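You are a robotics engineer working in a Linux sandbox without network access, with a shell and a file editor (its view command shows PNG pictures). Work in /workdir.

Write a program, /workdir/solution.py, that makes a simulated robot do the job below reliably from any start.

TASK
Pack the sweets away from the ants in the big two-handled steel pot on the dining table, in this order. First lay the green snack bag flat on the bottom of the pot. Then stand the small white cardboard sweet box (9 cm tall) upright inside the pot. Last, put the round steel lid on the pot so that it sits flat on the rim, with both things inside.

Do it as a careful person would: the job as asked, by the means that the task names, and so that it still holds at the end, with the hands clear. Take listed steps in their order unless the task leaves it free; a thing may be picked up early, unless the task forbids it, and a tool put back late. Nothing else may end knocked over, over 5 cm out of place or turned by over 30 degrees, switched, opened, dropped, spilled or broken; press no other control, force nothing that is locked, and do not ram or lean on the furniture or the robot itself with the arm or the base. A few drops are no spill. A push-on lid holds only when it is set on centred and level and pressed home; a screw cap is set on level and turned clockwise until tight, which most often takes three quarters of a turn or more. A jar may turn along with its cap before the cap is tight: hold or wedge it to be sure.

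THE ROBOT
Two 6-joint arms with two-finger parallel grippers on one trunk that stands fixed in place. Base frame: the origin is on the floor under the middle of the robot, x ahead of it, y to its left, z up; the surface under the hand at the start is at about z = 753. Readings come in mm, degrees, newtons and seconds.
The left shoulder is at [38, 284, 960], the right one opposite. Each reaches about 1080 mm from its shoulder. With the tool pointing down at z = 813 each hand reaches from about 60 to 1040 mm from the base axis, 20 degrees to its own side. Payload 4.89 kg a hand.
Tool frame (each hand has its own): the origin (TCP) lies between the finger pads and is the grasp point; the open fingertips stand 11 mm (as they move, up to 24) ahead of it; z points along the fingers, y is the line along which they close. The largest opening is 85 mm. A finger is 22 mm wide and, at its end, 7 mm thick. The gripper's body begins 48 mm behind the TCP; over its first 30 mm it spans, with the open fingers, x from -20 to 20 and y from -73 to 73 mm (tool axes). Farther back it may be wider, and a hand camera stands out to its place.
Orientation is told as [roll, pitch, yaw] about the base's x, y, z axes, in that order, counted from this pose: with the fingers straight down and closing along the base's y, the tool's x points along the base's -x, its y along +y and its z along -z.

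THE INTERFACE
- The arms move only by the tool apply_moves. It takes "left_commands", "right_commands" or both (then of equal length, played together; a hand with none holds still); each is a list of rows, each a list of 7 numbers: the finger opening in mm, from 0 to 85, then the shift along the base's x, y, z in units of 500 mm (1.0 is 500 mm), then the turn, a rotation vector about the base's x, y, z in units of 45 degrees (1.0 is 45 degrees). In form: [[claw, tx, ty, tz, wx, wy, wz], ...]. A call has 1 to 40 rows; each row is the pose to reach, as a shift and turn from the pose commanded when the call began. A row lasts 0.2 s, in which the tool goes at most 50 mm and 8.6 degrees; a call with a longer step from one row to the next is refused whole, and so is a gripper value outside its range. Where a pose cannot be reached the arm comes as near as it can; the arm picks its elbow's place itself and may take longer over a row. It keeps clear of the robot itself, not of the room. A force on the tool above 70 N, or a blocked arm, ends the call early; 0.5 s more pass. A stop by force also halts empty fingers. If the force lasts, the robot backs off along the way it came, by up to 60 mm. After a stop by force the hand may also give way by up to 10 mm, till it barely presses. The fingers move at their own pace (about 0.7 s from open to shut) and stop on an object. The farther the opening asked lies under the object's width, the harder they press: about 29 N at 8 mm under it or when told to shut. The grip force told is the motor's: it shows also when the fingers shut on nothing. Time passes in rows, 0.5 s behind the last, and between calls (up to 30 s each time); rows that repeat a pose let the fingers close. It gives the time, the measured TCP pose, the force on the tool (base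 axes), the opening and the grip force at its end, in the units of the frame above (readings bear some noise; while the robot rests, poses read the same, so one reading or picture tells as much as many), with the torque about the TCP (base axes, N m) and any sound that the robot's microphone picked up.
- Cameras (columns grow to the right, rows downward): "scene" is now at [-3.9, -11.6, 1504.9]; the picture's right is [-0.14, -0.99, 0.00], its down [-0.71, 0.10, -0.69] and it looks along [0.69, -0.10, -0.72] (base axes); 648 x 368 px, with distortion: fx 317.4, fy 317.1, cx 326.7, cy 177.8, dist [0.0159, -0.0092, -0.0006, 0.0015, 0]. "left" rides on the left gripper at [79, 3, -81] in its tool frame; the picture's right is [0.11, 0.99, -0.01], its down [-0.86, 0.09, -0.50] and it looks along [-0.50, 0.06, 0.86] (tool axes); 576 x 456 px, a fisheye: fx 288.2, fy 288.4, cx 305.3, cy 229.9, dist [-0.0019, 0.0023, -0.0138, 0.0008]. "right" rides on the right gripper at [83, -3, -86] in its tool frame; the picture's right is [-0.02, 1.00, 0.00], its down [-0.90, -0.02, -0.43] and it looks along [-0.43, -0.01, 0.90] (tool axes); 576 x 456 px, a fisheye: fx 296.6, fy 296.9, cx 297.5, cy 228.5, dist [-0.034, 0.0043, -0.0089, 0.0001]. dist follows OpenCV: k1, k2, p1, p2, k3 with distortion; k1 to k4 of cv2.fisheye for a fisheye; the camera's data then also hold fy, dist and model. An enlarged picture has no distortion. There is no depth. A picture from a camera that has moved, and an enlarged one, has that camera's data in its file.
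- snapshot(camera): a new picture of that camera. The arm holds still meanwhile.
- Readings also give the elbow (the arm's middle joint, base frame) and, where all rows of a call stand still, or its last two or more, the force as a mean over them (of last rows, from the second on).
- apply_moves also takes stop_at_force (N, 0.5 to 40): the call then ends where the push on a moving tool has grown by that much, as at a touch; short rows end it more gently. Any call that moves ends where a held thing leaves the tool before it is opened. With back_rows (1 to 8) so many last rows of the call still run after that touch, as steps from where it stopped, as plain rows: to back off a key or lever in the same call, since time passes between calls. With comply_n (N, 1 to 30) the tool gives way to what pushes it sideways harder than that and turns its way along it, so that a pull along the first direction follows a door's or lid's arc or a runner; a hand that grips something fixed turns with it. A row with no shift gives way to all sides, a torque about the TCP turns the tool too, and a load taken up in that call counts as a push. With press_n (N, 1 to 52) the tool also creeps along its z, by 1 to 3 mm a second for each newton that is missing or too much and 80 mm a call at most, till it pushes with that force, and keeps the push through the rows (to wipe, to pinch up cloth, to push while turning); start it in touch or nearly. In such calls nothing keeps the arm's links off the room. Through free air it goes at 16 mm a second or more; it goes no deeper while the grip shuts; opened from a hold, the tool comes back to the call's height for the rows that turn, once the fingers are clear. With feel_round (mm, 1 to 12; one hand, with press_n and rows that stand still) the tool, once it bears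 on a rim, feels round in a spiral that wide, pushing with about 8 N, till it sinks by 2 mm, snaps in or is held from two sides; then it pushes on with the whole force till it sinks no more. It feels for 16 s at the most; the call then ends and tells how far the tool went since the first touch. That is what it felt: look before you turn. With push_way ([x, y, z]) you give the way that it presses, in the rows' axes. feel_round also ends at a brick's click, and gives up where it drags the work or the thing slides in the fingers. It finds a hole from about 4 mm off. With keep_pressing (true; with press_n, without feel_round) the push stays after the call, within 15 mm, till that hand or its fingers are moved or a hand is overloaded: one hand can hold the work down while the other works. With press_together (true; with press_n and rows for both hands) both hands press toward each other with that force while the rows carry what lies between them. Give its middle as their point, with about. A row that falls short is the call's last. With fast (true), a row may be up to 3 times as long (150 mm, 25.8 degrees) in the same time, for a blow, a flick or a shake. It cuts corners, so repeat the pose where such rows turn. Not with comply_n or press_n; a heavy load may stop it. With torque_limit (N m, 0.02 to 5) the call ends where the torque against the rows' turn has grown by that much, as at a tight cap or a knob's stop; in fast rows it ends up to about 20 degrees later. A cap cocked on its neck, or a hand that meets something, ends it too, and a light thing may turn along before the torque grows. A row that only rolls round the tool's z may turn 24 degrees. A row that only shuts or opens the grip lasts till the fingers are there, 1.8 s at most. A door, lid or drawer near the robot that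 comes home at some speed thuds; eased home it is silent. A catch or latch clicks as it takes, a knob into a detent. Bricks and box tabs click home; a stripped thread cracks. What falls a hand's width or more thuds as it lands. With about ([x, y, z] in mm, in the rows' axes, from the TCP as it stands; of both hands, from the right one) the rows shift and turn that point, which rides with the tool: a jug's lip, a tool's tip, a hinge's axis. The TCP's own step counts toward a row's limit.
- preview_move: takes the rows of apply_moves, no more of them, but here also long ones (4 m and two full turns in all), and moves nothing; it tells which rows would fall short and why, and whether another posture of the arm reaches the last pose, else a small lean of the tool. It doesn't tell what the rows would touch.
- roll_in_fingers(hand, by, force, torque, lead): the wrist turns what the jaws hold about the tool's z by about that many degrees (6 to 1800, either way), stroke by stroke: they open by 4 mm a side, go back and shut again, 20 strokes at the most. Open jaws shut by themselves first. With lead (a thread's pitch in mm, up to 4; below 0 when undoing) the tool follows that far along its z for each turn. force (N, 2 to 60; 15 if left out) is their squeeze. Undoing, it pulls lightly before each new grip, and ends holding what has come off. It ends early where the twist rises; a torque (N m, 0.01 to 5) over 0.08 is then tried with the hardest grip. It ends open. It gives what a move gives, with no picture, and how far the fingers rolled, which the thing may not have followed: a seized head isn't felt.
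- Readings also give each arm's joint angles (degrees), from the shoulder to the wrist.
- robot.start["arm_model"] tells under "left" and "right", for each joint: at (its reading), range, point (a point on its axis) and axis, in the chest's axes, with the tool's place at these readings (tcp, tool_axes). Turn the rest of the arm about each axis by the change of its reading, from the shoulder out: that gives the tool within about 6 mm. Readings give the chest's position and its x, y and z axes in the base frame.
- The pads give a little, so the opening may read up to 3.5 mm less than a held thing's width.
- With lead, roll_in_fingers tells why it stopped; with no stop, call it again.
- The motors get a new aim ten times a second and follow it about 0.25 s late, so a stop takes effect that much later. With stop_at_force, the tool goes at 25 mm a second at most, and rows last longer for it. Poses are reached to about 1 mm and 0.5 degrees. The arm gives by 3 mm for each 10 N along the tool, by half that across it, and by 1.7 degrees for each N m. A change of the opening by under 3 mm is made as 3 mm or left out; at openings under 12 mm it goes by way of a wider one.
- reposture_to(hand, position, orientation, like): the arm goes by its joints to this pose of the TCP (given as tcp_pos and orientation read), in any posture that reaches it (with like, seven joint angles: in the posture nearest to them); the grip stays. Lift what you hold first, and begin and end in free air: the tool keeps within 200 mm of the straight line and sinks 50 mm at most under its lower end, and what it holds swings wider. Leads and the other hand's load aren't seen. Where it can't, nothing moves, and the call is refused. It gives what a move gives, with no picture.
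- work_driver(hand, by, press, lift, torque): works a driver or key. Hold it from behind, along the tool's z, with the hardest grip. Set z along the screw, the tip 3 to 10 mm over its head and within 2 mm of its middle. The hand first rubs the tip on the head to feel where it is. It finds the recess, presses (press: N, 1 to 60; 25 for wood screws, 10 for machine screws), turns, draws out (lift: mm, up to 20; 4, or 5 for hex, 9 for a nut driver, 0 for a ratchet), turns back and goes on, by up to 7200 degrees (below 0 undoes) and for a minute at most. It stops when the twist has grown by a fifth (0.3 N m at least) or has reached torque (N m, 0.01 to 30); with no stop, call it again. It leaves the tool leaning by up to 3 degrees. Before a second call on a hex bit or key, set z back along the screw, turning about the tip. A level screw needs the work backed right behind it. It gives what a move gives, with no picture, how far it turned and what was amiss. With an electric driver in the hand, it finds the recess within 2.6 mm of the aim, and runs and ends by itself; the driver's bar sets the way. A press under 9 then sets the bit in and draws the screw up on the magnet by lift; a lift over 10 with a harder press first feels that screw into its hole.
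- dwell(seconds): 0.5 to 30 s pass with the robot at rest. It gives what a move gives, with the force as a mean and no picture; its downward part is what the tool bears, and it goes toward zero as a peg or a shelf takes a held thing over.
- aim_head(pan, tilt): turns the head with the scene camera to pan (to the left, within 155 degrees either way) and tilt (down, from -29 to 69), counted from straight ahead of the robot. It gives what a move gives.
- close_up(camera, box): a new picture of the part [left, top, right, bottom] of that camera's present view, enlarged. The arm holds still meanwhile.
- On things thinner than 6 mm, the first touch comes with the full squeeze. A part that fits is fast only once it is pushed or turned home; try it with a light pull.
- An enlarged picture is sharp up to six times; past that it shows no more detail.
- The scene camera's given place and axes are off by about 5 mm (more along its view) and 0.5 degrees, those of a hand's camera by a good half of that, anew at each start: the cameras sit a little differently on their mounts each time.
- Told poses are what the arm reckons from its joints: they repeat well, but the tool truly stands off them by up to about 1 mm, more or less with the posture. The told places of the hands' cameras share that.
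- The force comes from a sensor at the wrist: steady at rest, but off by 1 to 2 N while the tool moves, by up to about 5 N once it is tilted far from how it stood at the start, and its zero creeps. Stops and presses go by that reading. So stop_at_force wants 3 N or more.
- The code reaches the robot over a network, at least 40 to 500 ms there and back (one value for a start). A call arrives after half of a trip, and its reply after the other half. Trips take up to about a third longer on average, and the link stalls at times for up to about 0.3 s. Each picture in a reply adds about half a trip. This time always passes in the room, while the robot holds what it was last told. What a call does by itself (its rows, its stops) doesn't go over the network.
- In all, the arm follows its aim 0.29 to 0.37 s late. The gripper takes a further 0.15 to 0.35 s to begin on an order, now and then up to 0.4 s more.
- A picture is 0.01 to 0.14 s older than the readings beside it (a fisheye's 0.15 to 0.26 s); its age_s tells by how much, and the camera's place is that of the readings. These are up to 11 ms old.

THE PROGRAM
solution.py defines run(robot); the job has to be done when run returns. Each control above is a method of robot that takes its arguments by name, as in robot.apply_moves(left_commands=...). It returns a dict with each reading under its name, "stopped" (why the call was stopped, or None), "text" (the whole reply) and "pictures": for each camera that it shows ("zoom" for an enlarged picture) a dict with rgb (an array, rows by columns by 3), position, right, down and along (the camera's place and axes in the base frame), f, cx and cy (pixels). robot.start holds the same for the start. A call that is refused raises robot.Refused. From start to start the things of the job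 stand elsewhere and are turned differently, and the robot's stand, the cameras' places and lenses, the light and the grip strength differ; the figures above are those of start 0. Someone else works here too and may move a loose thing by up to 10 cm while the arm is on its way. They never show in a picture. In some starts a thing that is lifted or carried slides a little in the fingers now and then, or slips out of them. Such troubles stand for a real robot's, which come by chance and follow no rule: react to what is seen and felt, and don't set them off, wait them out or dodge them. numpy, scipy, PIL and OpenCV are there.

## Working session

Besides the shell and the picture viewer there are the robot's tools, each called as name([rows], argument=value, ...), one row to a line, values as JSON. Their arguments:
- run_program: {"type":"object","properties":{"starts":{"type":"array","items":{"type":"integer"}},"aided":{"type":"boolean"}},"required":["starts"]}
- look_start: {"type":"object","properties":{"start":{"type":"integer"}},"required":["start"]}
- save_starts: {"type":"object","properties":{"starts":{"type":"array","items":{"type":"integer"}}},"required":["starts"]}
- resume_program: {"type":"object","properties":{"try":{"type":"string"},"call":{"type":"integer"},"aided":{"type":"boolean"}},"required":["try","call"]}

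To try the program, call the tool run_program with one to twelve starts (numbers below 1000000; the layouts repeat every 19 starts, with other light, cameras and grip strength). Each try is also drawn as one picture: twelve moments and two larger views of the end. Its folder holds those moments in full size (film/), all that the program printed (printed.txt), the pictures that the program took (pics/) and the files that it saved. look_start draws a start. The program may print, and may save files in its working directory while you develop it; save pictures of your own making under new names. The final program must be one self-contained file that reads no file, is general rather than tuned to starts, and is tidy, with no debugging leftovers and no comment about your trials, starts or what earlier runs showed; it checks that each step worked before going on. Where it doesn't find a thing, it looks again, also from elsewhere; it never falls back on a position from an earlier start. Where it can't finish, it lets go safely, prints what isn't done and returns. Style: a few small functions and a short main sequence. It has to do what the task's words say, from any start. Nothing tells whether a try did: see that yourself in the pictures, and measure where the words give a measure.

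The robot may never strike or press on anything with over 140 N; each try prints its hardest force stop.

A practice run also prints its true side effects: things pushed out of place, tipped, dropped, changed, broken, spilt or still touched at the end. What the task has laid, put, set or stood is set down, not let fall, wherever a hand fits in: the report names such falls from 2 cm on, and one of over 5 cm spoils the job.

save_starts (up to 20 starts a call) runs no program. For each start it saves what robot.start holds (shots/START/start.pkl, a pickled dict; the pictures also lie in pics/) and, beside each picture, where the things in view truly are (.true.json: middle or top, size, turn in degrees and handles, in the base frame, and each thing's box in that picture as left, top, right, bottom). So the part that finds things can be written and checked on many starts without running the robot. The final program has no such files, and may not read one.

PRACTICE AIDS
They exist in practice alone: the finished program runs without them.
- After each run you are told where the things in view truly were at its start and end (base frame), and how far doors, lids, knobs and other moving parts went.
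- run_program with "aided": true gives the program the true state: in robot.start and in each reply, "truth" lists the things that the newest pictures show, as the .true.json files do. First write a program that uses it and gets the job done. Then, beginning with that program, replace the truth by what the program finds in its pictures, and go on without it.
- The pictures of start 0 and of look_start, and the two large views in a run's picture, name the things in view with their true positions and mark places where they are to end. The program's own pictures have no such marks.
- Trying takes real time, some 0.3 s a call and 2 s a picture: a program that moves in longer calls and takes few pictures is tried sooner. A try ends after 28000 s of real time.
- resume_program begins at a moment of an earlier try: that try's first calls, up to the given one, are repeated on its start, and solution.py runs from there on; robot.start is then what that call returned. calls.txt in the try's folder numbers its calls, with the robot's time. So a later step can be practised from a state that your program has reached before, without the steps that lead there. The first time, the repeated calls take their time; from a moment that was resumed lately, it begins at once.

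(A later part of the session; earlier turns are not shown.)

```bash
cd /workdir && ls && cat dev/mk.sh && wc -l src/* && cat src/1_geom.py src/2_vision.py
```

```text
dev
pics
runs
shots
solution.py
src
start0
cd /workdir; cat src/[1-5]*.py "$@" > solution.py; python -c "import ast;ast.parse(open('solution.py').read())"; wc -l solution.py
  122 src/1_geom.py
  162 src/2_vision.py
  143 src/3_things.py
  142 src/4_arm.py
  385 src/5_job.py
  954 total
"""Pack the snack bag and the sweet box into the stock pot, then put the lid on.

Lengths are in mm and angles in degrees, in the base frame. A pose is [x, y, z, roll, pitch, yaw].
"""
import collections
import contextlib
import itertools

import cv2
import numpy as np
from scipy.optimize import least_squares
from scipy.spatial.transform import Rotation

UP = np.array([0.0, 0.0, 1.0])
TOOL_DOWN = np.diag([-1.0, 1.0, -1.0])
HAND_CAMERA = np.array([81.0, 0.0, -84.0])
OPEN, WRIST_RADIUS = 85, 45

# Nominal sizes: the fits start from them and measure what matters.
TABLE_HEIGHT = 753.0
POT_RADIUS, POT_HEIGHT, POT_WALL, POT_FLOOR = 117.5, 150.0, 5.5, 5.0
LID_RADIUS, KNOB_RADIUS, KNOB_MIDDLE, KNOB_TOP = 119.0, 16.0, 37.0, 43.0
BAG_LENGTH, BAG_WIDTH, SEAL_HEIGHT = 136.0, 109.0, 16.5
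BOX_SIZE = np.array([48.0, 29.0, 87.0])

# Heights at which the empty and the loaded hand pass over what stands on the table.
CLEAR_HEIGHT, CARRY_HEIGHT = TABLE_HEIGHT + 255, TABLE_HEIGHT + 320


class Trouble(Exception):
    """A step did not work out."""


class Lost(Trouble):
    """A thing was searched for everywhere in vain."""


class Slipped(Trouble):
    """A load left the fingers before they opened."""


def require(condition, trouble):
    if not condition:
        raise Trouble(trouble)


# ---------------------------------------------------------------- geometry

def way(degrees):
    """Level unit vector(s) at the given bearing(s)."""
    a = np.radians(degrees)
    return np.stack([np.cos(a), np.sin(a), np.zeros_like(a)], -1)


def bearing(vector):
    return np.degrees(np.arctan2(vector[..., 1], vector[..., 0]))


def flat_length(vector):
    return np.hypot(vector[..., 0], vector[..., 1])


def unit(vector):
    return vector / (np.linalg.norm(vector, axis=-1, keepdims=True) + 1e-9)


def wrap(degrees):
    return (degrees + 180) % 360 - 180


def turn_of(angles):
    return Rotation.from_euler('xyz', angles, degrees=True)


def turn_about(vector):
    return Rotation.from_rotvec(vector, degrees=True)


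def angles_of(turn):
    return turn.as_euler('xyz', degrees=True)


def tool_axes(angles):
    return turn_of(angles).as_matrix() @ TOOL_DOWN


def pose_with(point, tool_point, angles):
    """The pose(s) that put a point of the tool frame at a point of the base frame."""
    angles = np.asarray(angles, float)
    return np.concatenate([point - tool_axes(angles) @ np.asarray(tool_point, float), angles], -1)


def placed(pose, tool_points):
    """Points of the tool frame in the base frame, for one pose or many."""
    return pose[..., None, :3] + np.asarray(tool_points, float) @ tool_axes(pose[..., 3:]).swapaxes(-1, -2)


def shifted(pose, by):
    return pose + np.r_[by, 0, 0, 0]


def chain(corners, step):
    """Points along a polyline."""
    corners = np.asarray(corners, float)
    return np.vstack([np.linspace(a, b, int(np.linalg.norm(b - a) / step) + 2) for a, b in zip(corners, corners[1:])])


def tip(width):
    """How far the fingertips stand ahead of the TCP at this opening."""
    return np.sqrt(57.5 ** 2 - (width / 2 - 5.5) ** 2) - 33.1


def hand_outline(width):
    """Points on the outside of fingers, body, plug and camera, in the tool frame."""
    end, half = tip(width), width / 2
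    knuckle = np.interp(width, [0, 30, 85], [60, 65, 69])
    finger = chain([(11, half + 7, end), (11, half + 13, end - 8), (14, half + 14, end - 38), (14, half + 31, end - 48),
                    (14, knuckle, -66 - width / 4), (28, 28, -107), (28, 28, -180)], 9)
    plug = chain([(-52, 15, -125), (-52, 15, -87), (-25, 15, -87)], 15)
    camera = chain([(40, 18, -112), (70, 18, -90), (95, 18, -81), (106, 18, -108)], 12)
    side = np.vstack([finger, finger * [-1, 1, 1], plug, camera])
    return np.vstack([side, side * [1, -1, 1]])


# ---------------------------------------------------------------- pictures

class View:
    """A picture with its camera. `error` is that camera's mounting error (shift, turn), as far as known."""

    def __init__(self, picture, error):
        self.camera, self.error = picture, error
        self.position = np.asarray(picture['position'], float)
        self.frame = np.array([picture['right'], picture['down'], picture['along']])
        rgb = cv2.GaussianBlur(np.asarray(picture['rgb'], np.float32) / 255, (0, 0), 0.8)
        self.lab = cv2.cvtColor(rgb, cv2.COLOR_RGB2Lab) * np.float32([0.7, 1, 1])
        high, low = rgb.max(-1) + 0.02, rgb.min(-1) + 0.02
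        green = np.clip(8 * (rgb[..., 1] - rgb[..., ::2].max(-1)) / high - 0.6, 0, 1)
        grey = np.clip(6 * low / high - 4, 0, 1)
        self.tints = np.dstack([green, grey * np.clip(3 * high - 0.9, 0, 1), grey, np.clip(2 - 5 * high, 0, 1)])
        self.free = np.zeros(high.shape, np.float32)
        self.free[3:-3, 3:-3] = 1
        if picture.get('model') == 'fisheye':
            rows, columns = np.indices(high.shape)
            self.free[np.hypot(columns - picture['cx'], rows - picture['cy']) > picture['f']] = 0

    def hide_hand(self, pose, width):
        """Leave out the part of the picture that the camera's own hand covers."""
        end, half = tip(width), width / 2
        pad = [(15, half - 4, end + 4), (15, half + 17, end + 4), (17, half - 4, end - 45), (17, half + 18, end - 45)]
        links = [(23, half - 4, end - 35), (23, half + 36, end - 40), (23, 72, -80), (23, 4, -80)]
        palm = [(22, 0, -48), (22, 45, -48), (40, 0, -85), (40, 45, -85)]
        for part, side in itertools.product((pad, links, palm), (1, -1)):
            corners = np.vstack([np.multiply(part, [x, side, 1]) for x in (1, -1)])
            cv2.fillConvexPoly(self.free, cv2.convexHull(self.project(placed(pose, corners)).astype(np.int32)), 0)

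    def project(self, points, error=None):
        error = self.error if error is None else error
        q = ((points - self.position) @ self.frame.T - error[:3]) @ turn_about(error[3:]).as_matrix()
        x, y, z = q[..., 0], q[..., 1], q[..., 2]
        c, k = self.camera, self.camera.get('dist')
        if c.get('model') == 'fisheye':
            r = np.hypot(x, y) + 1e-9
            angle = np.arctan2(r, z)
            scale = angle * np.polyval([*k[::-1], 1], np.minimum(angle, 1.2) ** 2) / r
            x, y = x * scale, y * scale
        else:
            x, y = (np.clip(v / np.maximum(z, 1), -1.8, 1.8) for v in (x, y))
            if k is not None:
                r2 = x * x + y * y
                scale = np.polyval([k[4], k[1], k[0], 1], np.minimum(r2, 2.2))
                x, y = (x * scale + 2 * k[2] * x * y + k[3] * (r2 + 2 * x * x),
                        y * scale + 2 * k[3] * x * y + k[2] * (r2 + 2 * y * y))
        return np.stack([c['f'] * x + c['cx'], c.get('fy', c['f']) * y + c['cy']], -1)

    def plan(self, grid):
        """What the picture shows on a level grid: edges (length = strength, angle doubled), tints, visibility."""
        pixels = self.project(grid)
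        lab = sample(self.lab, pixels)
        seen = cv2.erode(sample(self.free, pixels), np.ones((3, 3)))
        gx, gy = cv2.Sobel(lab, -1, 0, 1) / 4, cv2.Sobel(lab, -1, 1, 0) / 4
        xx, yy, xy = (gx * gx).sum(-1), (gy * gy).sum(-1), (gx * gy).sum(-1)
        edges = np.dstack([xx - yy, 2 * xy]) / (xx + yy + 12)[..., None]
        return np.dstack([edges, sample(self.tints, pixels)]) * seen[..., None], seen


GREEN, WHITE, GREY, DARK = np.eye(4)


def sample(image, pixels):
    return cv2.remap(image, pixels.astype(np.float32), None, cv2.INTER_LINEAR)


def level_grid(middle, span, cell):
    steps = np.arange(-int(span / cell), int(span / cell) + 1) * cell
    return middle + np.stack(np.meshgrid(steps, steps, [0], indexing='ij'), -1)[:, :, 0]


def overlay(views, grid):
    """The mean plan of several views: only what lies at the grid's height falls together in it."""
    plans, seen = zip(*(view.plan(grid) for view in views))
    return sum(plans) / np.maximum(sum(seen), 0.75 * len(views))[..., None]


def match(views, middle, span, shape, yaws=(0,), cell=2.5, extent=125, count=1):
    """The best places of a level shape near `middle`, as (score, point, yaw).

    shape(x, y) gives the signed distance from its outline and a list of (zone, wanted tints).
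    """
    plan = overlay(views, level_grid(middle, span + extent, cell))
    local = level_grid(0, extent, cell)
    scores = []
    for yaw in yaws:
        distance, zones = shape(local @ way(yaw), local @ way(yaw + 90))
        normal = 2 * np.arctan2(*np.gradient(distance)[::-1])
        line = np.exp(-(distance / cell) ** 2)
        tints = sum(zone[..., None] / zone.sum() * tint for zone, tint in zones)
        kernel = np.dstack([np.cos(normal) * line / line.sum(), np.sin(normal) * line / line.sum(), tints])
        scores.append(sum(cv2.matchTemplate(plan[..., i].astype(np.float32), kernel[..., i].astype(np.float32), cv2.TM_CCORR)
                          for i in range(6) if kernel[..., i].any()))
    best, which, found = np.max(scores, 0), np.argmax(scores, 0), []
    for _ in range(count):
        i, j = np.unravel_index(best.argmax(), best.shape)
        found.append((best[i, j], middle + cell * np.array([i - len(best) // 2, j - len(best) // 2, 0]), yaws[which[i, j]]))
        cv2.circle(best, (int(j), int(i)), int(40 / cell), -9, -1)
    return found


def find_edges(view, points, tangents, reach, light):
    """The strongest edge within `reach` across each point of an outline: pixel, normal per mm, strength, seen."""
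    pixels = view.project(points)
    normals = unit(view.project(points + tangents) - pixels)[:, ::-1] * [1, -1]
    scale = view.camera['f'] / np.linalg.norm(points - view.position, axis=1, keepdims=True)
    steps = np.linspace(-1, 1, 41)
    line = pixels[:, None] + (np.maximum(reach * scale, 1.5) * steps)[..., None] * normals[:, None]
    change = sample(view.lab, line + normals[:, None]) - sample(view.lab, line - normals[:, None])
    contrast = np.linalg.norm(change * [light, 1, 1], axis=-1)
    peaks = (contrast[:, 1:-1] >= contrast[:, :-2]) & (contrast[:, 1:-1] > contrast[:, 2:])
    best = (peaks * contrast[:, 1:-1] * (1 - 0.5 * steps[1:-1] ** 2)).argmax(1) + 1
    rows, seen = np.arange(len(points)), sample(view.free, line).min(1) > 0.9
    strength = np.clip((contrast[rows, best] - 1.5) / 4, 0, 1) * peaks.any(1) * seen
    return line[rows, best], normals / np.maximum(scale, 0.7), strength, seen


def fit(views, outline, guess, spread, reaches=(6, 3, 2), light=1.0, calibrate=False):
    """Fit outline(values, eye) -> (points, tangents) to the edges in the views; a zero tangent hides its point.

    Returns the values and the share of the visible outline that lies on edges. `light` weighs brightness against
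    colour. With `calibrate`, the mounting error of the views' camera is fitted too.
    """
    n = len(guess)
    prior = np.r_[guess, np.zeros(6 * calibrate)]
    spread = np.r_[spread, [3, 3, 3, 0.4, 0.4, 0.4] * calibrate]
    values = prior.copy()

    def misses(x):
        return np.concatenate([((view.project(outline(x[:n], view.position)[0], x[n:] if calibrate else None) - pixels)
                                * normals).sum(1) for view, (pixels, normals, _, _) in zip(views, edges)])

    def residuals(x):
        miss = misses(x)
        return np.r_[strength * miss / np.sqrt(1 + (2 * miss / reach) ** 2), (x - prior) / spread]

    for reach in reaches:
        edges = [find_edges(view, *outline(values[:n], view.position), reach, light) for view in views]
        shown = np.concatenate([outline(values[:n], view.position)[1].any(1) & edge[3] for view, edge in zip(views, edges)])
        strength = np.concatenate([edge[2] for edge in edges]) * shown
        values = least_squares(residuals, values, x_scale=spread, max_nfev=12).x
        if calibrate:
            views[0].error[:] = values[n:]
    return values[:n], (strength * (abs(misses(values)) < 1.5)).sum() / max(shown.sum(), 0.2 * len(shown))


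def standing_edges(views, middle, span):
    """The highest points near `middle` (on the table) at which all views show the same edge in the same colour."""
    ground = level_grid(middle, span, 2.5)
    tops = np.zeros(ground.shape[:2], np.float32)
    for height in range(36, 230, 4):
        grid = ground + height * UP
        edges = flat_length(np.mean([view.plan(grid)[0] for view in views], 0))
        scatter = np.linalg.norm(np.std([sample(view.lab, view.project(grid)) for view in views], 0), axis=-1)
        _, labels, stats, _ = cv2.connectedComponentsWithStats(np.uint8((edges > 0.7) & (scatter < 9)))
        tops[(labels > 0) & (stats[labels, cv2.CC_STAT_AREA] >= 10)] = height
    tops = cv2.dilate(tops, np.ones((2, 2)))[::2, ::2]
    return (ground[::2, ::2] + tops[..., None] * UP)[tops > 0]
```

```bash
cd /workdir && cat src/3_things.py src/4_arm.py
```

```text
# ---------------------------------------------------------------- the things
# Each see_...(views, near, span) searches within `span` of `near`, a point on the surface that the thing rests on.
# It returns the thing's fitted values, which begin with x, y, z, or None.

def circle(middle, radius, count=90):
    around = np.arange(count) * 360 / count
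    return middle + radius * way(around), way(around + 90)


def pot_outline(pot, eye=None):
    """pot: the middle of the rim and its radius."""
    return circle(pot[:3], pot[3])


def near_rim(pot, eye):
    points, tangents = pot_outline(pot)
    return points, tangents * ((points - pot[:3]) @ (eye - pot[:3]) > 0)[:, None]


def see_pot(views, near, span):
    def shape(x, y):
        distance = np.hypot(x, y) - POT_RADIUS + 1
        return distance, [(distance < -7, 0.3 * (GREY + GREEN))]

    score, middle, _ = match(views, near + POT_HEIGHT * UP, span, shape)[0]
    pot, support = fit(views, pot_outline, np.r_[middle, POT_RADIUS], [20, 20, 0.5, 2], light=0.2)
    return pot if score > 0.45 and support > 0.45 else None


def on_lid(lid, points):
    """lid: the middle of its underside, its radius and its roll and pitch."""
    return lid[:3] + turn_of([lid[4], lid[5], 0]).apply(points)


def lid_outline(lid, eye):
    edge, along = circle(np.zeros(3), lid[3])
    edge[:, 2] = 3 * (edge @ (eye - lid[:3]) < lid[3] ** 2)
    knob, around = circle(KNOB_TOP * UP, KNOB_RADIUS, 16)
    return on_lid(lid, np.vstack([edge, knob])), np.vstack([along, around])


def lid_shape(x, y):
    distance = np.hypot(x, y) - LID_RADIUS
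    return distance, [(distance < -8, 0.3 * GREY)]


def see_lid(views, near, span):
    _, middle, _ = match(views, near, span, lid_shape)[0]
    spread = [20, 20, 5, 1, 3, 3] if len(views) > 1 else [20, 20, 0.3, 1, 0.05, 0.05]
    lid, support = fit(views, lid_outline, np.r_[middle, LID_RADIUS, 0, 0], spread, (12, 8, 4, 2))
    _, knob = fit(views, lambda top, eye: circle(top, KNOB_RADIUS, 24), on_lid(lid, KNOB_TOP * UP), [2, 2, 2], (4, 2))
    return lid if support > 0.5 and knob > 0.55 else None


BAG_CORNERS = np.array([(1, 1, 0), (-1, 1, 0), (-1, -1, 0), (1, -1, 0)]) * [BAG_LENGTH / 2, BAG_WIDTH / 2, 0]


def bag_sides(bag):
    """bag: its middle at the seals' height, its yaw and each corner's offset.

    Returns the sides' middles, their vectors from corner to corner and their outward normals; 1 and 3 are the seals.
    """
    corners = bag[:3] + turn_about(bag[3] * UP).apply(BAG_CORNERS + bag[4:].reshape(4, 3))
    sides = np.roll(corners, -1, 0) - corners
    return corners + sides / 2, sides, unit(np.cross(sides, UP))


def off_bag(bag, points):
    """How far the points lie outside the bag, seen from above."""
    middles, _, outward = bag_sides(bag)
    return (points @ outward.T - (middles * outward).sum(1)).max(-1)


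def bag_outline(bag, eye=None):
    middles, sides, outward = bag_sides(bag)
    along = np.linspace(-0.42, 0.42, 21)[:, None, None]
    waist = np.array([[1], [0], [1], [0]]) * ((6 - 18 * along ** 2) * outward + 2 * UP)
    return (middles + along * sides - waist).reshape(-1, 3), np.tile(unit(sides), (21, 1))


def see_bag(views, near, span):
    def shape(x, y):
        distance = np.maximum(abs(x) - BAG_LENGTH / 2, abs(y) - 49 - x * x / 800)
        inside = distance < -2
        return distance, [(inside & (x > -32) & (x < 56), GREEN), (inside & (x < -38), 0.4 * (WHITE - GREEN)),
                          ((distance > 3) & (distance < 15), -0.6 * GREEN)]

    score, middle, yaw = match(views, near + SEAL_HEIGHT * UP, span, shape, range(0, 360, 6), cell=4)[0]
    if score < (1.0 if len(views) > 1 else 1.25):
        return None
    spread = [20, 20, 0.5, 10] + [3, 3, 6 if len(views) > 1 else 0.5] * 4
    return fit(views, bag_outline, np.r_[middle, yaw, np.zeros(12)], spread, (8, 5, 3))[0]


def box_turn(box):
    """box: its middle, its yaw, its three sizes, and the roll and pitch that tell on which face it rests."""
    return turn_of([box[7], box[8], box[3]])


def stands(box):
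    return box is not None and box_turn(box).apply(UP)[2] > np.cos(np.radians(7))


def box_outline(box, eye):
    turn, half = box_turn(box), box[4:7] / 2
    eye = turn.inv().apply(eye - box[:3])
    points, tangents = [], []
    for axis, a, b in itertools.product(range(3), (1, -1), (1, -1)):
        edge, along = np.roll([0, a, b], axis), np.eye(3)[axis]
        points.append((edge + np.linspace(-0.8, 0.8, (7, 5, 9)[axis])[:, None] * along) * half)
        tangents.append(np.tile(along * (edge * eye > half).any(), (len(points[-1]), 1)))
    return box[:3] + turn.apply(np.vstack(points)), turn.apply(np.vstack(tangents))


def foot_is_darker(views, box):
    """Whether the dark band that is printed low on the box's wide faces lies at this model's foot."""
    turn, darker = box_turn(box), 0
    for view, end in itertools.product(views, (1, -1)):
        facing = unit(turn.inv().apply(view.position - box[:3]))[1]
        strip = np.linspace([-0.3, 0.5, 0.4], [0.3, 0.5, 0.4], 9) * [1, np.sign(facing), end] * box[4:7]
        light = sample(view.lab, view.project(box[:3] + turn.apply(strip))[None])[..., 0].mean()
        darker += end * light * max(abs(facing) - 0.15, 0)
    return darker > 0


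def see_box(views, near, span):
    def shape(x, y):
        distance = np.maximum(abs(x) - length / 2, abs(y) - width / 2)
        return distance, [(distance < -2, 0.5 * WHITE + 0.2 * GREY), ((distance > 4) & (distance < 14), -0.5 * WHITE)]

    best, best_score = None, 1.65
    for roll, pitch in ((0, 0), (90, 0), (0, 90)):
        length, width, height = abs(turn_of([roll, pitch, 0]).apply(BOX_SIZE))
        for score, top, yaw in match(views, near + height * UP, span, shape, range(0, 180, 10), extent=65, count=2):
            guess = np.r_[top - height / 2 * UP, yaw, BOX_SIZE, roll, pitch]
            tilt = 1 if len(views) > 1 else 0.01
            box, support = fit(views, box_outline, guess, [10, 10, 1, 15, 1, 0.7, 2, tilt, tilt], (5, 3, 2))
            if support > 0.62 and score + support > best_score:
                box[3] += 180 * (roll != pitch and not foot_is_darker(views, box))
                best, best_score = box, score + support
    return best


# ---------------------------------------------------------------- the arms

Posture = collections.namedtuple('Posture', 'heading stretch twist joints')


class Arm:
    """One arm with its gripper and camera."""

    MAX_STRETCH = 800

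    def __init__(self, robot, name):
        self.robot, self.name, self.side = robot, name, 1 if name == 'left' else -1
        self.base = np.add(robot.start['chest position'], robot.start['arm_model'][name]['point'][0])
        self.rest = np.array([420, 500 * self.side, TABLE_HEIGHT + 420, 0, 0, 0])
        self.reply, self.width = robot.start, OPEN
        self.camera_error, self.table = np.zeros(6), None
        self.taken_at = None

    def read(self, key):
        return self.reply[f'{self.name}_{key}']

    @property
    def pose(self):
        return np.r_[self.read('tcp_pos'), self.read('orientation')]

    def posture(self, pose):
        """At the pose(s): the arm's heading, its stretch, its last joint's angle and the middles of its three wrist joints."""
        frame = tool_axes(pose[..., 3:])
        wrist = pose[..., :3] - 242 * frame[..., 2] - self.base
        heading = bearing(wrist) + self.side * np.degrees(np.arcsin(134 / np.maximum(135, flat_length(wrist))))
        across = way(heading + 90)
        link = unit(np.cross(frame[..., 2], across))
        joints = np.stack([wrist, wrist - 100 * link, wrist - 100 * link + 134 * self.side * across])
        twist = np.degrees(np.arctan2(-(link * frame[..., 1]).sum(-1), -(link * frame[..., 0]).sum(-1)))
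        return Posture(heading, np.linalg.norm(joints[2], axis=-1), twist, self.base + joints)

    def reaches(self, pose, headroom=0):
        _, stretch, twist, joints = self.posture(shifted(pose, headroom * UP))
        return (stretch < self.MAX_STRETCH) & (flat_length(joints[0] - self.base) > 250) & (abs(twist) < 155)

    def leaned(self, pose, pivot=(0, 0, 0)):
        """The pose, with the hand leaned toward the shoulder about a tool point as far as the reach demands."""
        point = placed(pose, [pivot])[0]
        for lean in range(0, 60, 2):
            turn = turn_about(lean * way(bearing(point - self.base) - 90)) * turn_of(pose[3:])
            leaned = pose_with(point, pivot, angles_of(turn))
            if self.posture(leaned).stretch < self.MAX_STRETCH - 5:
                break
        return leaned

    def unwound(self, pose):
        """The pose as position, lean and yaw, with the yaw counted as the wrist can turn."""
        heading, _, twist, _ = self.posture(pose)
        turn = turn_of(pose[3:])
        yaw = 2 * np.degrees(np.arctan2(*turn.as_quat()[2:]))
        lean = (turn * turn_about(-yaw * UP)).as_rotvec(degrees=True)
        return np.r_[pose[:3], lean[:2], heading + twist + wrap(yaw - heading - twist)]

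    def play(self, poses, widths, slack=8, **options):
        """Go through the poses, one row each. Returns False where a touch stopped the hand."""
        for first in range(0, len(poses), 40):
            start, part = self.pose, poses[first:first + 40]
            turns = (turn_of(part[:, 3:]) * turn_of(start[3:]).inv()).as_rotvec(degrees=True)
            rows = np.c_[widths[first:first + 40], (part - start)[:, :3] / 500, turns / 45]
            self.reply = self.robot.apply_moves(**{f'{self.name}_commands': rows.tolist()}, **options)
            self.width = rows[-1, 0]
            if 'left the tool' in str(self.reply['stopped']):
                self.taken_at = None
                raise Slipped('the load slipped out of the fingers')
            if self.reply['stopped']:
                return False
            require(np.linalg.norm((self.pose - part[-1])[:3]) < slack, f'the {self.name} hand fell short of its goal')
        return True

    def glide(self, *goals, width=None, step=40, **options):
        """Go through the goals in straight lines. Returns False where a touch stopped the hand."""
        path = [self.unwound(self.pose)]
        for goal in map(self.unwound, goals):
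            change = goal - path[-1]
            count = max(np.linalg.norm(change[:3]) / step, (np.hypot(*change[3:5]) + abs(change[5])) / 8)
            path.extend(np.linspace(path[-1], goal, int(count) + 2)[1:])
        path = np.array(path[1:])
        path[:, 3:] = angles_of(turn_about(path[:, 3:] * [1, 1, 0]) * turn_about(path[:, 3:] * UP))
        return self.play(path, [self.width if width is None else width] * len(path), **options)

    def move(self, *goals, **options):
        require(self.glide(*goals, **options), f'the {self.name} hand met something on its way')

    def travel(self, goal, height=CLEAR_HEIGHT, **options):
        """Go up to a clear height, across and down to the goal."""
        over = [self.leaned(np.r_[pose[:2], max(pose[2], height), pose[3:]]) for pose in (self.pose, goal)]
        self.move(*over, goal, **options)

    def touch_down(self, lowest):
        """Creep to the lowest pose until two touches in a row come at the same height."""
        height = np.inf
        for _ in range(5):
            require(not self.glide(lowest, step=0.8, stop_at_force=3.5), 'nothing was felt under the hand')
            if abs(self.pose[2] - height) < 1.5:
                break
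            height = self.pose[2]

    def grip(self, width):
        self.play(np.array([self.pose] * 3), [width] * 3)
        return self.read('width')

    def set_down(self, pose, width):
        """Set the load down by touch at about this pose, open and draw back."""
        self.move(shifted(pose, 40 * UP), shifted(pose, 22 * UP), step=5, stop_at_force=7)
        self.touch_down(shifted(pose, -10 * UP))
        self.release(width)

    def release(self, width):
        self.taken_at = None
        self.grip(width)
        self.move(shifted(self.pose, 55 * UP), step=8)

    def withdraw(self):
        """Put back what the hand still holds and go to the rest pose, out of the other arm's way."""
        if self.taken_at is not None:
            self.travel(self.leaned(shifted(self.taken_at, 120 * UP)), CARRY_HEIGHT, step=20)
            self.glide(self.taken_at, step=4, stop_at_force=5)
            self.release(min(self.read('width') + 25, OPEN))
        if np.linalg.norm(self.pose - self.rest) > 10:
            self.travel(self.rest)

    def view(self):
        view = View(self.robot.snapshot(camera=self.name)['pictures'][self.name], self.camera_error)
        view.hide_hand(self.pose, self.read('width'))
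        return view

    def survey(self, point, stations):
        """Pictures of a point from stations given as (distance, turn, roll, pitch)."""
        views = []
        for distance, turn, roll, pitch in stations:
            sight = HAND_CAMERA + distance * np.array([-0.2, 0, 0.98])
            angles = angles_of(turn_of([roll, pitch, bearing(point - self.base)]) * turn_about(turn * UP))
            self.travel(self.leaned(pose_with(point, sight, angles), sight), width=OPEN, slack=200)
            views.append(self.view())
        return views
```

```bash
cd /workdir && cat src/5_job.py
```

```text
# ---------------------------------------------------------------- looking around

AROUND = [(330, 0, 0, 0), (330, 0, 22, -5), (330, 0, 0, -28), (330, 0, -22, -5)]
INTO_POT = [(250, -50, 12, 0), (250, 50, -12, 0), (300, 0, 0, 0)]


class Job:
    """The robot and what it has seen. `bag`, `box` and `lid` are set only while they are in or on the pot."""

    def __init__(self, robot):
        self.robot, self.arms = robot, [Arm(robot, 'left'), Arm(robot, 'right')]
        self.table, self.pan, self.overview = TABLE_HEIGHT, None, None
        self.pot = self.pot_from_head = self.bag = self.box = self.lid = None
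        self.lid_place = self.free_place = self.slipped_in = None
        self.doubted, self.tried = [], collections.defaultdict(list)

    def on_table(self, thing):
        return np.r_[thing[:2], self.table]

    @property
    def floor(self):
        return self.on_table(self.pot) + POT_FLOOR * UP

    def nearest(self, thing):
        return min(self.arms, key=lambda arm: flat_length(thing[:3] - arm.base))

    def make_way(self, arm=None):
        """Withdraw every arm but the given one."""
        for other in self.arms:
            if other is not arm:
                other.withdraw()
        return arm

    def head_view(self, pan=0):
        if pan != self.pan:
            self.robot.aim_head(pan=pan, tilt=46)
            self.pan = pan
        return View(self.robot.close_up(camera='scene', box=[144, 58, 504, 268])['pictures']['zoom'], np.zeros(6))

    def leads(self, see, name):
        """Places worth a closer look: where the head camera sees the thing, then where a hand's does from high up."""
        for pan in (0, -25, 25):
            if pan:
                self.make_way()
            found = see([self.head_view(pan) if pan else self.overview], self.on_table(720 * way(pan)), 480)
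            if found is not None:
                yield self.on_table(found)
        for place in map(self.on_table, itertools.product((550, 800), (-400, -130, 140))):
            found = see(self.make_way(self.nearest(place)).survey(place + 120 * UP, AROUND), place, 200)
            if found is not None:
                yield self.on_table(found)
        raise Lost(f'the {name} was not found')

    def locate(self, see, name, height, stations=AROUND):
        """A thing's values, with the hand camera's views that show it."""
        for near in self.leads(see, name):
            for _ in range(2):
                views = self.make_way(self.nearest(near)).survey(near + height * UP, stations)
                found = see(views, near, 130)
                if found is None:
                    break
                if flat_length(found[:3] - near) < 60:
                    return found, views
                near = self.on_table(found)

    def calibrate(self, arm):
        """Find the table's height and the hand camera's mounting error from views of the lid."""
        stations = [(290, -85, 0, 0), (330, 0, 0, -25), (290, 85, 0, 0), (400, 0, 20 * arm.side, 12)]
        for near in self.leads(see_lid, 'lid'):
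            arm.camera_error[:] = 0
            views = self.make_way(arm).survey(near, stations)
            guess = np.r_[match(views, near, 130, lid_shape)[0][1], LID_RADIUS, 0, 0]
            lid, support = fit(views, lid_outline, guess, [20, 20, 15, 3, 0.02, 0.02], (12, 8, 4, 2, 2), calibrate=True)
            if support > 0.8:
                arm.table, self.lid_place = lid[2], lid[:3]
                self.table = np.mean([arm.table for arm in self.arms if arm.table])
                return

    def take_stock(self):
        """See where the pot stands and what is in it or on it."""
        self.make_way()
        self.overview = self.head_view()
        for arm in self.arms:
            if not arm.table:
                self.calibrate(arm)
        rim, views = self.locate(see_pot, 'pot', POT_HEIGHT, INTO_POT)
        self.lid = see_lid(views, rim[:3], 120) if stands(self.box) else None
        if self.lid is None:
            self.pot, self.pot_from_head = rim, see_pot([self.overview], self.on_table(rim), 130)
            self.bag = see_bag(views, self.floor, 70)
            box = see_box(views, self.floor, 100) if self.bag is not None else None
            self.box = box if box is not None and off_bag(self.bag, box[:3]) > -10 else None

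    def obstacles(self, views, thing):
        """Points on the upper edges of the pot and of what stands round a thing."""
        return np.vstack([standing_edges(views, self.on_table(thing), 200), circle(self.pot[:3], self.pot[3] - 2, 150)[0]])

    def confirm(self, name, view, outline, thing, light=1.0, least=0.6):
        """Make sure that a thing is still where it was measured. A place that was doubted and measured again stands."""
        now, support = fit([view], outline, thing, [4, 4, 2] + [0.5] * (len(thing) - 3), (6, 5, 3), light)
        measured_again = any(np.linalg.norm(thing[:3] - place) < 3 for place in self.doubted)
        if (support < least or flat_length(now - thing) > 9) and not measured_again:
            self.doubted.append(thing[:3])
            raise Trouble(f'the {name} is no longer where it was')

    def confirm_pot(self, head_view):
        if self.pot_from_head is not None:
            self.confirm('pot', head_view, near_rim, self.pot_from_head, light=0.2, least=0.45)

    def choose(self, name, plans):
        """The best of the plans (merit, arm, grasp, ...). A grasp like one that was tried before counts for less."""
        def merit(plan):
            alike = [np.linalg.norm(tool_axes(plan[2][3:]) - axes) < 0.2 for axes in self.tried[name]]
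            return plan[0] - 2 * sum(alike) ** 3

        best = max(plans, key=merit, default=None)
        require(best, f'no hand can get at the {name} and bring it to the pot')
        self.tried[name].append(tool_axes(best[2][3:]))
        self.make_way(best[1])
        return best[1:]


def room(arm, pose, width, obstacles):
    """How far hand and wrist stay from the obstacles, sideways or above them."""
    def gap(points):
        offsets = points[:, None] - obstacles
        return np.maximum(flat_length(offsets), offsets[..., 2]).min()

    return min(gap(placed(pose, hand_outline(width))), gap(chain(arm.posture(pose).joints, 25)) - WRIST_RADIUS)


def room_in_pot(points, pot):
    """How far each set of points stays from the pot's wall and rim."""
    inside, above = pot[3] - POT_WALL - flat_length(points - pot[:3]), points[..., 2] - pot[2]
    return np.where(above < 0, inside, np.hypot(np.maximum(inside, 0), above)).min(-1)


# ---------------------------------------------------------------- the bag

PINCH_WIDTH, PINCH_LEAN, PINCH_DEPTH = 32, 52, 13

# The fingertips' way into the pot: distance from its middle toward the robot, height over its floor, lean.
# The hanging bag's far end meets the floor by the far wall, then the held end is drawn back and down.
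LAYING = [(10, 295, 36), (0, 165, 35), (-65, 146, 34), (-66, 137, 34), (-32, 126, 34), (0, 113, 30), (20, 96, 18),
          (30, 72, 8), (35, 49, 1)]


def pinch_pose(point, heading, flip, lean, width):
    """The pose with the lower fingertip at the point and the hand leaned toward the heading."""
    return pose_with(point, [0, flip * width / 2, tip(width)], [-flip * lean, 0, heading - 90 * flip])


def laying_path(job, arm, flip, shortening=0):
    """The poses along LAYING, kept clear of the rim, for a bag that creases have shortened by that share."""
    heading, path = bearing(-job.floor), []
    for distance, height, lean in LAYING:
        height -= min(height, BAG_LENGTH) * shortening
        pose = pinch_pose(job.floor + distance * way(heading) + height * UP, heading, flip, lean, 0)
        pose = arm.leaned(pose, [0, 0, tip(0)])
        path.append(shifted(pose, min(room_in_pot(placed(pose, hand_outline(0)), job.pot) - 6, 0) * way(heading)))


def bag_plans(job, bag, obstacles):
    """The ways to pinch a seal that stands off the table. Over the lid, the leaning hand is sure to find room."""
    middles, _, normals = bag_sides(bag)
    obstacles = obstacles[off_bag(bag, obstacles) > 5]
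    for arm, end, flip in itertools.product(job.arms, (1, 3), (1, -1)):
        seal, outward = job.on_table(middles[end]), normals[end]
        grasp = pinch_pose(seal + 10 * outward + 6 * UP, bearing(outward), flip, PINCH_LEAN, PINCH_WIDTH)
        free = room(arm, grasp, PINCH_WIDTH, obstacles)
        if free > 5 and arm.reaches(grasp, 110) and arm.reaches(laying_path(job, arm, flip)).all():
            merit = min(free, 40) + 15 * outward @ unit(job.lid_place - seal) + 15 * (arm is job.nearest(job.pot))
            droop = max(job.table + 13 - middles[end, 2], 0)
            yield merit - 12 * droop - abs(arm.posture(grasp).twist) / 50, arm, grasp, seal, outward, flip


def pinch_bag(job, arm, bag, seal, outward, flip):
    """Feel for the table beside the seal, slide one finger under the seal (deeper at each new try) and close on it."""
    def pose(distance, height, width=PINCH_WIDTH, lean=PINCH_LEAN):
        return pinch_pose(seal + distance * outward + height * UP, bearing(outward), flip, lean, width)

    arm.travel(pose(10, 45), width=PINCH_WIDTH)
    job.confirm('bag', arm.view(), bag_outline, bag)
    arm.move(pose(10, 12), step=5, stop_at_force=5)
    arm.touch_down(pose(10, -6))
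    height = arm.pose[2] - pose(10, 0)[2] + 2
    arm.move(pose(10, height))
    job.confirm('bag', arm.view(), bag_outline, bag)
    depth = PINCH_DEPTH + 5 * min(len(job.tried['bag']) - 1, 3)
    arm.move(pose(-depth, height), step=4)
    widths = [26, 26, 20, 20, 14, 14, 8, 8, 0, 0, 0, 0]
    arm.play(np.array([pose(-depth, height + 9 * (1 - width / PINCH_WIDTH), width) for width in widths]), widths)
    arm.taken_at = arm.pose
    arm.move(pose(-20, 70, 0), pose(-45, 130, 0, 36), step=18)


def lay_bag(job):
    """lay the bag flat in the pot"""
    bag, views = job.locate(see_bag, 'bag', SEAL_HEIGHT)
    if job.free_place is None:
        job.free_place = job.on_table(bag)
    arm, _, seal, outward, flip = job.choose('bag', bag_plans(job, bag, job.obstacles(views, bag)))
    over, lowered, *laying = laying_path(job, arm, flip, 0.12 * (len(job.tried['bag']) > 1))
    pinch_bag(job, arm, bag, seal, outward, flip)
    arm.travel(over, over[2], step=30)
    view = job.head_view()
    if see_bag([view], job.on_table(bag), 40) is not None:
        arm.taken_at = None
        raise Trouble('the bag stayed on the table')
    job.confirm_pot(view)
    arm.move(lowered, step=25)
    arm.move(*laying, step=12)
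    arm.release(PINCH_WIDTH)


# ---------------------------------------------------------------- the box

GRIP_DEPTH = 12


def box_pose(held, turn, width, pitch, yaw):
    """The pose(s) that hold a box, turned so, at a point; pitch and yaw are the hand's against the box."""
    hand = turn * turn_of(np.stack(np.broadcast_arrays(0, pitch, yaw), -1))
    return pose_with(held, [0, 0, tip(width) - 6], angles_of(hand))


def spot_in_pot(job, arm, size, pitch):
    """The pose with the most room in which to stand the box (width between the fingers, depth, grip height) beside the bag."""
    width, depth, height = size
    heading, radius, skew = (grid.ravel() for grid in np.meshgrid(range(0, 360, 8), range(56, 90, 3), [-15, 0, 15, 165, 180, 195]))
    feet = job.floor + radius[:, None] * way(heading)
    poses = box_pose(feet + height * UP, Rotation.identity(), width, pitch, heading + skew)
    reached = arm.reaches(poses, 60) & (arm.posture(poses).joints[..., 2].min(0) > CLEAR_HEIGHT + 25)
    if not reached.any():
        return -np.inf, None
    poses, feet = poses[reached], feet[reached]
    ring = chain(np.array([(1, 1, 0), (1, -1, 0), (-1, -1, 0), (-1, 1, 0), (1, 1, 0)]) * [depth / 2, width / 2, 0], 12)
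    soles = placed(np.c_[feet, poses[:, 3:] * UP], ring)
    hands = placed(poses, hand_outline(width + 10))
    free = np.minimum.reduce([off_bag(job.bag, soles).min(-1), room_in_pot(soles, job.pot), room_in_pot(hands, job.pot)])
    return free.max(), poses[free.argmax()]


def room_at_box(arm, grasp, width, obstacles):
    possible = tool_axes(grasp[3:])[2, 2] < -0.65 and arm.reaches(grasp, 80)
    return room(arm, grasp, width + 18, obstacles) - 4 if possible else -np.inf


def standing_plans(job, box, obstacles):
    """The ways to take the box by its top end. One that lies, or is hemmed in, is first stood where the bag was."""
    turn, height = box_turn(box), box[6] - GRIP_DEPTH
    held = box[:3] + turn.apply((height - box[6] / 2) * UP)
    stood_free = stands(box) and flat_length(box[:3] - job.free_place) < 30
    for arm, across, pitch in itertools.product(job.arms, (0, 1), [-65, -55, -45, *range(-32, 33, 8)]):
        width, depth = box[4 + across], box[5 - across]
        in_pot, spot = spot_in_pot(job, arm, (width, depth, height), pitch) if pitch > -45 else (-np.inf, None)
        outside = box_pose(job.free_place + height * UP, Rotation.identity(), width, pitch, bearing(job.free_place))
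        for yaw in (90 - 90 * across, 270 - 90 * across):
            grasp = box_pose(held, turn, width, pitch, yaw)
            free = room_at_box(arm, grasp, width, obstacles)
            ease = min(free, 40) / 20 - abs(pitch) / 20 - abs(arm.posture(grasp).twist) / 200 + (arm is job.nearest(box))
            if free > 1 and in_pot > 0:
                yield min(free, in_pot, 15) + ease, arm, grasp, width, spot
            if free > 1 and not stood_free and arm.reaches(outside, 60):
                yield min(free, 15) / 2 - 7 + ease, arm, grasp, width, outside


def clearing_plans(job, box, obstacles):
    """The ways to take a lying box by its middle and lay it where the bag was, with its top end toward the robot."""
    turn, level = box_turn(box), turn_of([*np.round(box[7:] / 90) * 90, 0])
    laid = turn_about((bearing(-job.free_place) - bearing(level.apply(UP))) * UP) * level
    middle = job.free_place + abs(level.apply(box[4:7])) / 2 * UP
    pitches, skews = [*range(-120, -59, 15), *range(60, 121, 15)], range(-22, 23, 11)
    for arm, yaw, pitch, skew, along in itertools.product(job.arms, range(0, 360, 90), pitches, skews, (0, 18, -18)):
        width = box[4] if yaw % 180 else box[5]
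        grasp = box_pose(box[:3] + turn.apply(along * UP) + 4 * UP, turn, width, pitch, yaw + skew)
        spot = box_pose(middle + laid.apply(along * UP) + 4 * UP, laid, width, pitch, yaw)
        free = room_at_box(arm, grasp, width, obstacles)
        if free > 0 and arm.reaches(spot, 60):
            yield min(free, 20) / 2 - 16 - abs(skew) / 5 - (abs(along) + abs(abs(pitch) - 90)) / 20, arm, grasp, width, spot


def take(job, arm, name, outline, thing, grasp, width, squeeze):
    """Go down round a thing that is so wide, making sure that it is still there, grip it and lift it."""
    arm.travel(shifted(grasp, 35 * UP), width=width + 18)
    job.confirm(name, arm.view(), outline, thing)
    arm.move(grasp, step=5, stop_at_force=5)
    job.confirm(name, arm.view(), outline, thing)
    if abs(arm.grip(width - squeeze) - width) > squeeze - 1.5:
        arm.release(width + 18)
        raise Trouble(f'the {name} is not in the fingers')
    arm.taken_at = grasp
    arm.move(shifted(grasp, 25 * UP), step=8)


def stand_box(job):
    """stand the box upright in the pot"""
    if job.box is None:
        box, views = job.locate(see_box, 'box', BOX_SIZE[2])
        obstacles = job.obstacles(views, box)
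        offsets = box_turn(box).inv().apply((obstacles - box[:3]) * [1, 1, 0])
        obstacles = obstacles[(abs(offsets) > box[4:7] / 2 + 11).any(1)]
    else:
        box, obstacles = job.box, circle(job.pot[:3], job.pot[3] - POT_WALL, 150)[0]
    plans = [*standing_plans(job, box, obstacles), *(() if stands(box) else clearing_plans(job, box, obstacles))]
    arm, grasp, width, spot = job.choose('box', plans)
    take(job, arm, 'box', box_outline, box, grasp, width, 7)
    inward = 15 * way(bearing(job.pot[:3] - spot[:3]))
    arm.travel(arm.leaned(shifted(spot, 180 * UP + inward), [0, 0, 60]), CARRY_HEIGHT, step=30)
    job.confirm_pot(job.head_view())
    arm.move(shifted(spot, 55 * UP + inward / 3), step=15)
    arm.set_down(spot, width + 10)


# ---------------------------------------------------------------- the lid

LID_HOVER = 50


def lid_plans(job, lid):
    def pose(lid):
        turn = turn_of([lid[4], lid[5], 0]) * turn_of([0, pitch, bearing(lid[:3] - arm.base)])
        return pose_with(on_lid(lid, KNOB_MIDDLE * UP), [0, 0, 9], angles_of(turn))

    for arm, pitch in itertools.product(job.arms, range(0, -40, -3)):
        grasp, seat = pose(lid), pose(np.r_[job.pot, 0, 0])
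        if arm.reaches(grasp, 60) and arm.reaches(seat, LID_HOVER + 15) and arm.reaches(grasp, seat[2] - grasp[2] + LID_HOVER + 15):
            yield pitch + (arm is job.nearest(job.pot)), arm, grasp, seat


def lid_sits(job):
    return job.lid is not None and flat_length(job.lid[:3] - job.pot[:3]) < 4.5 and np.hypot(*job.lid[4:]) < 2.5


def put_lid(job):
    """put the lid flat on the pot's rim"""
    lid = job.lid if job.lid is not None else job.locate(see_lid, 'lid', 0)[0]
    arm, grasp, seat = job.choose('lid', lid_plans(job, lid))
    take(job, arm, 'lid', lid_outline, lid, grasp, 2 * KNOB_RADIUS, 12)
    arm.travel(shifted(seat, LID_HOVER * UP), seat[2] + LID_HOVER, step=25)
    job.confirm_pot(job.head_view())
    arm.set_down(seat, 70)


# ---------------------------------------------------------------- the job

ROUNDS = 14


def steps_left(job):
    """The steps whose result is not seen. A box or lid that fell into its place is taken up and set down again."""
    done = {lay_bag: job.bag is not None,
            stand_box: stands(job.box) and job.slipped_in is not stand_box,
            put_lid: lid_sits(job) and job.slipped_in is not put_lid}
    return [step for step in done if not done[step]]


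def do_next_step(job):
    step, job.slipped_in = steps_left(job)[0], None
    try:
        step(job)
    except Slipped:
        job.slipped_in = step
        raise


def run(robot):
    job = Job(robot)
    for rounds_left in reversed(range(ROUNDS)):
        try:
            job.take_stock()
            if not steps_left(job) or not rounds_left:
                break
            do_next_step(job)
        except (Trouble, robot.Refused) as trouble:
            print(f'Trouble: {trouble}.')
            if isinstance(trouble, Lost):
                break
    for arm in job.arms:
        with contextlib.suppress(Trouble, robot.Refused):
            arm.withdraw()
    print('Not done: ' + '; '.join(step.__doc__ for step in steps_left(job)) if steps_left(job) else 'Done.')
```

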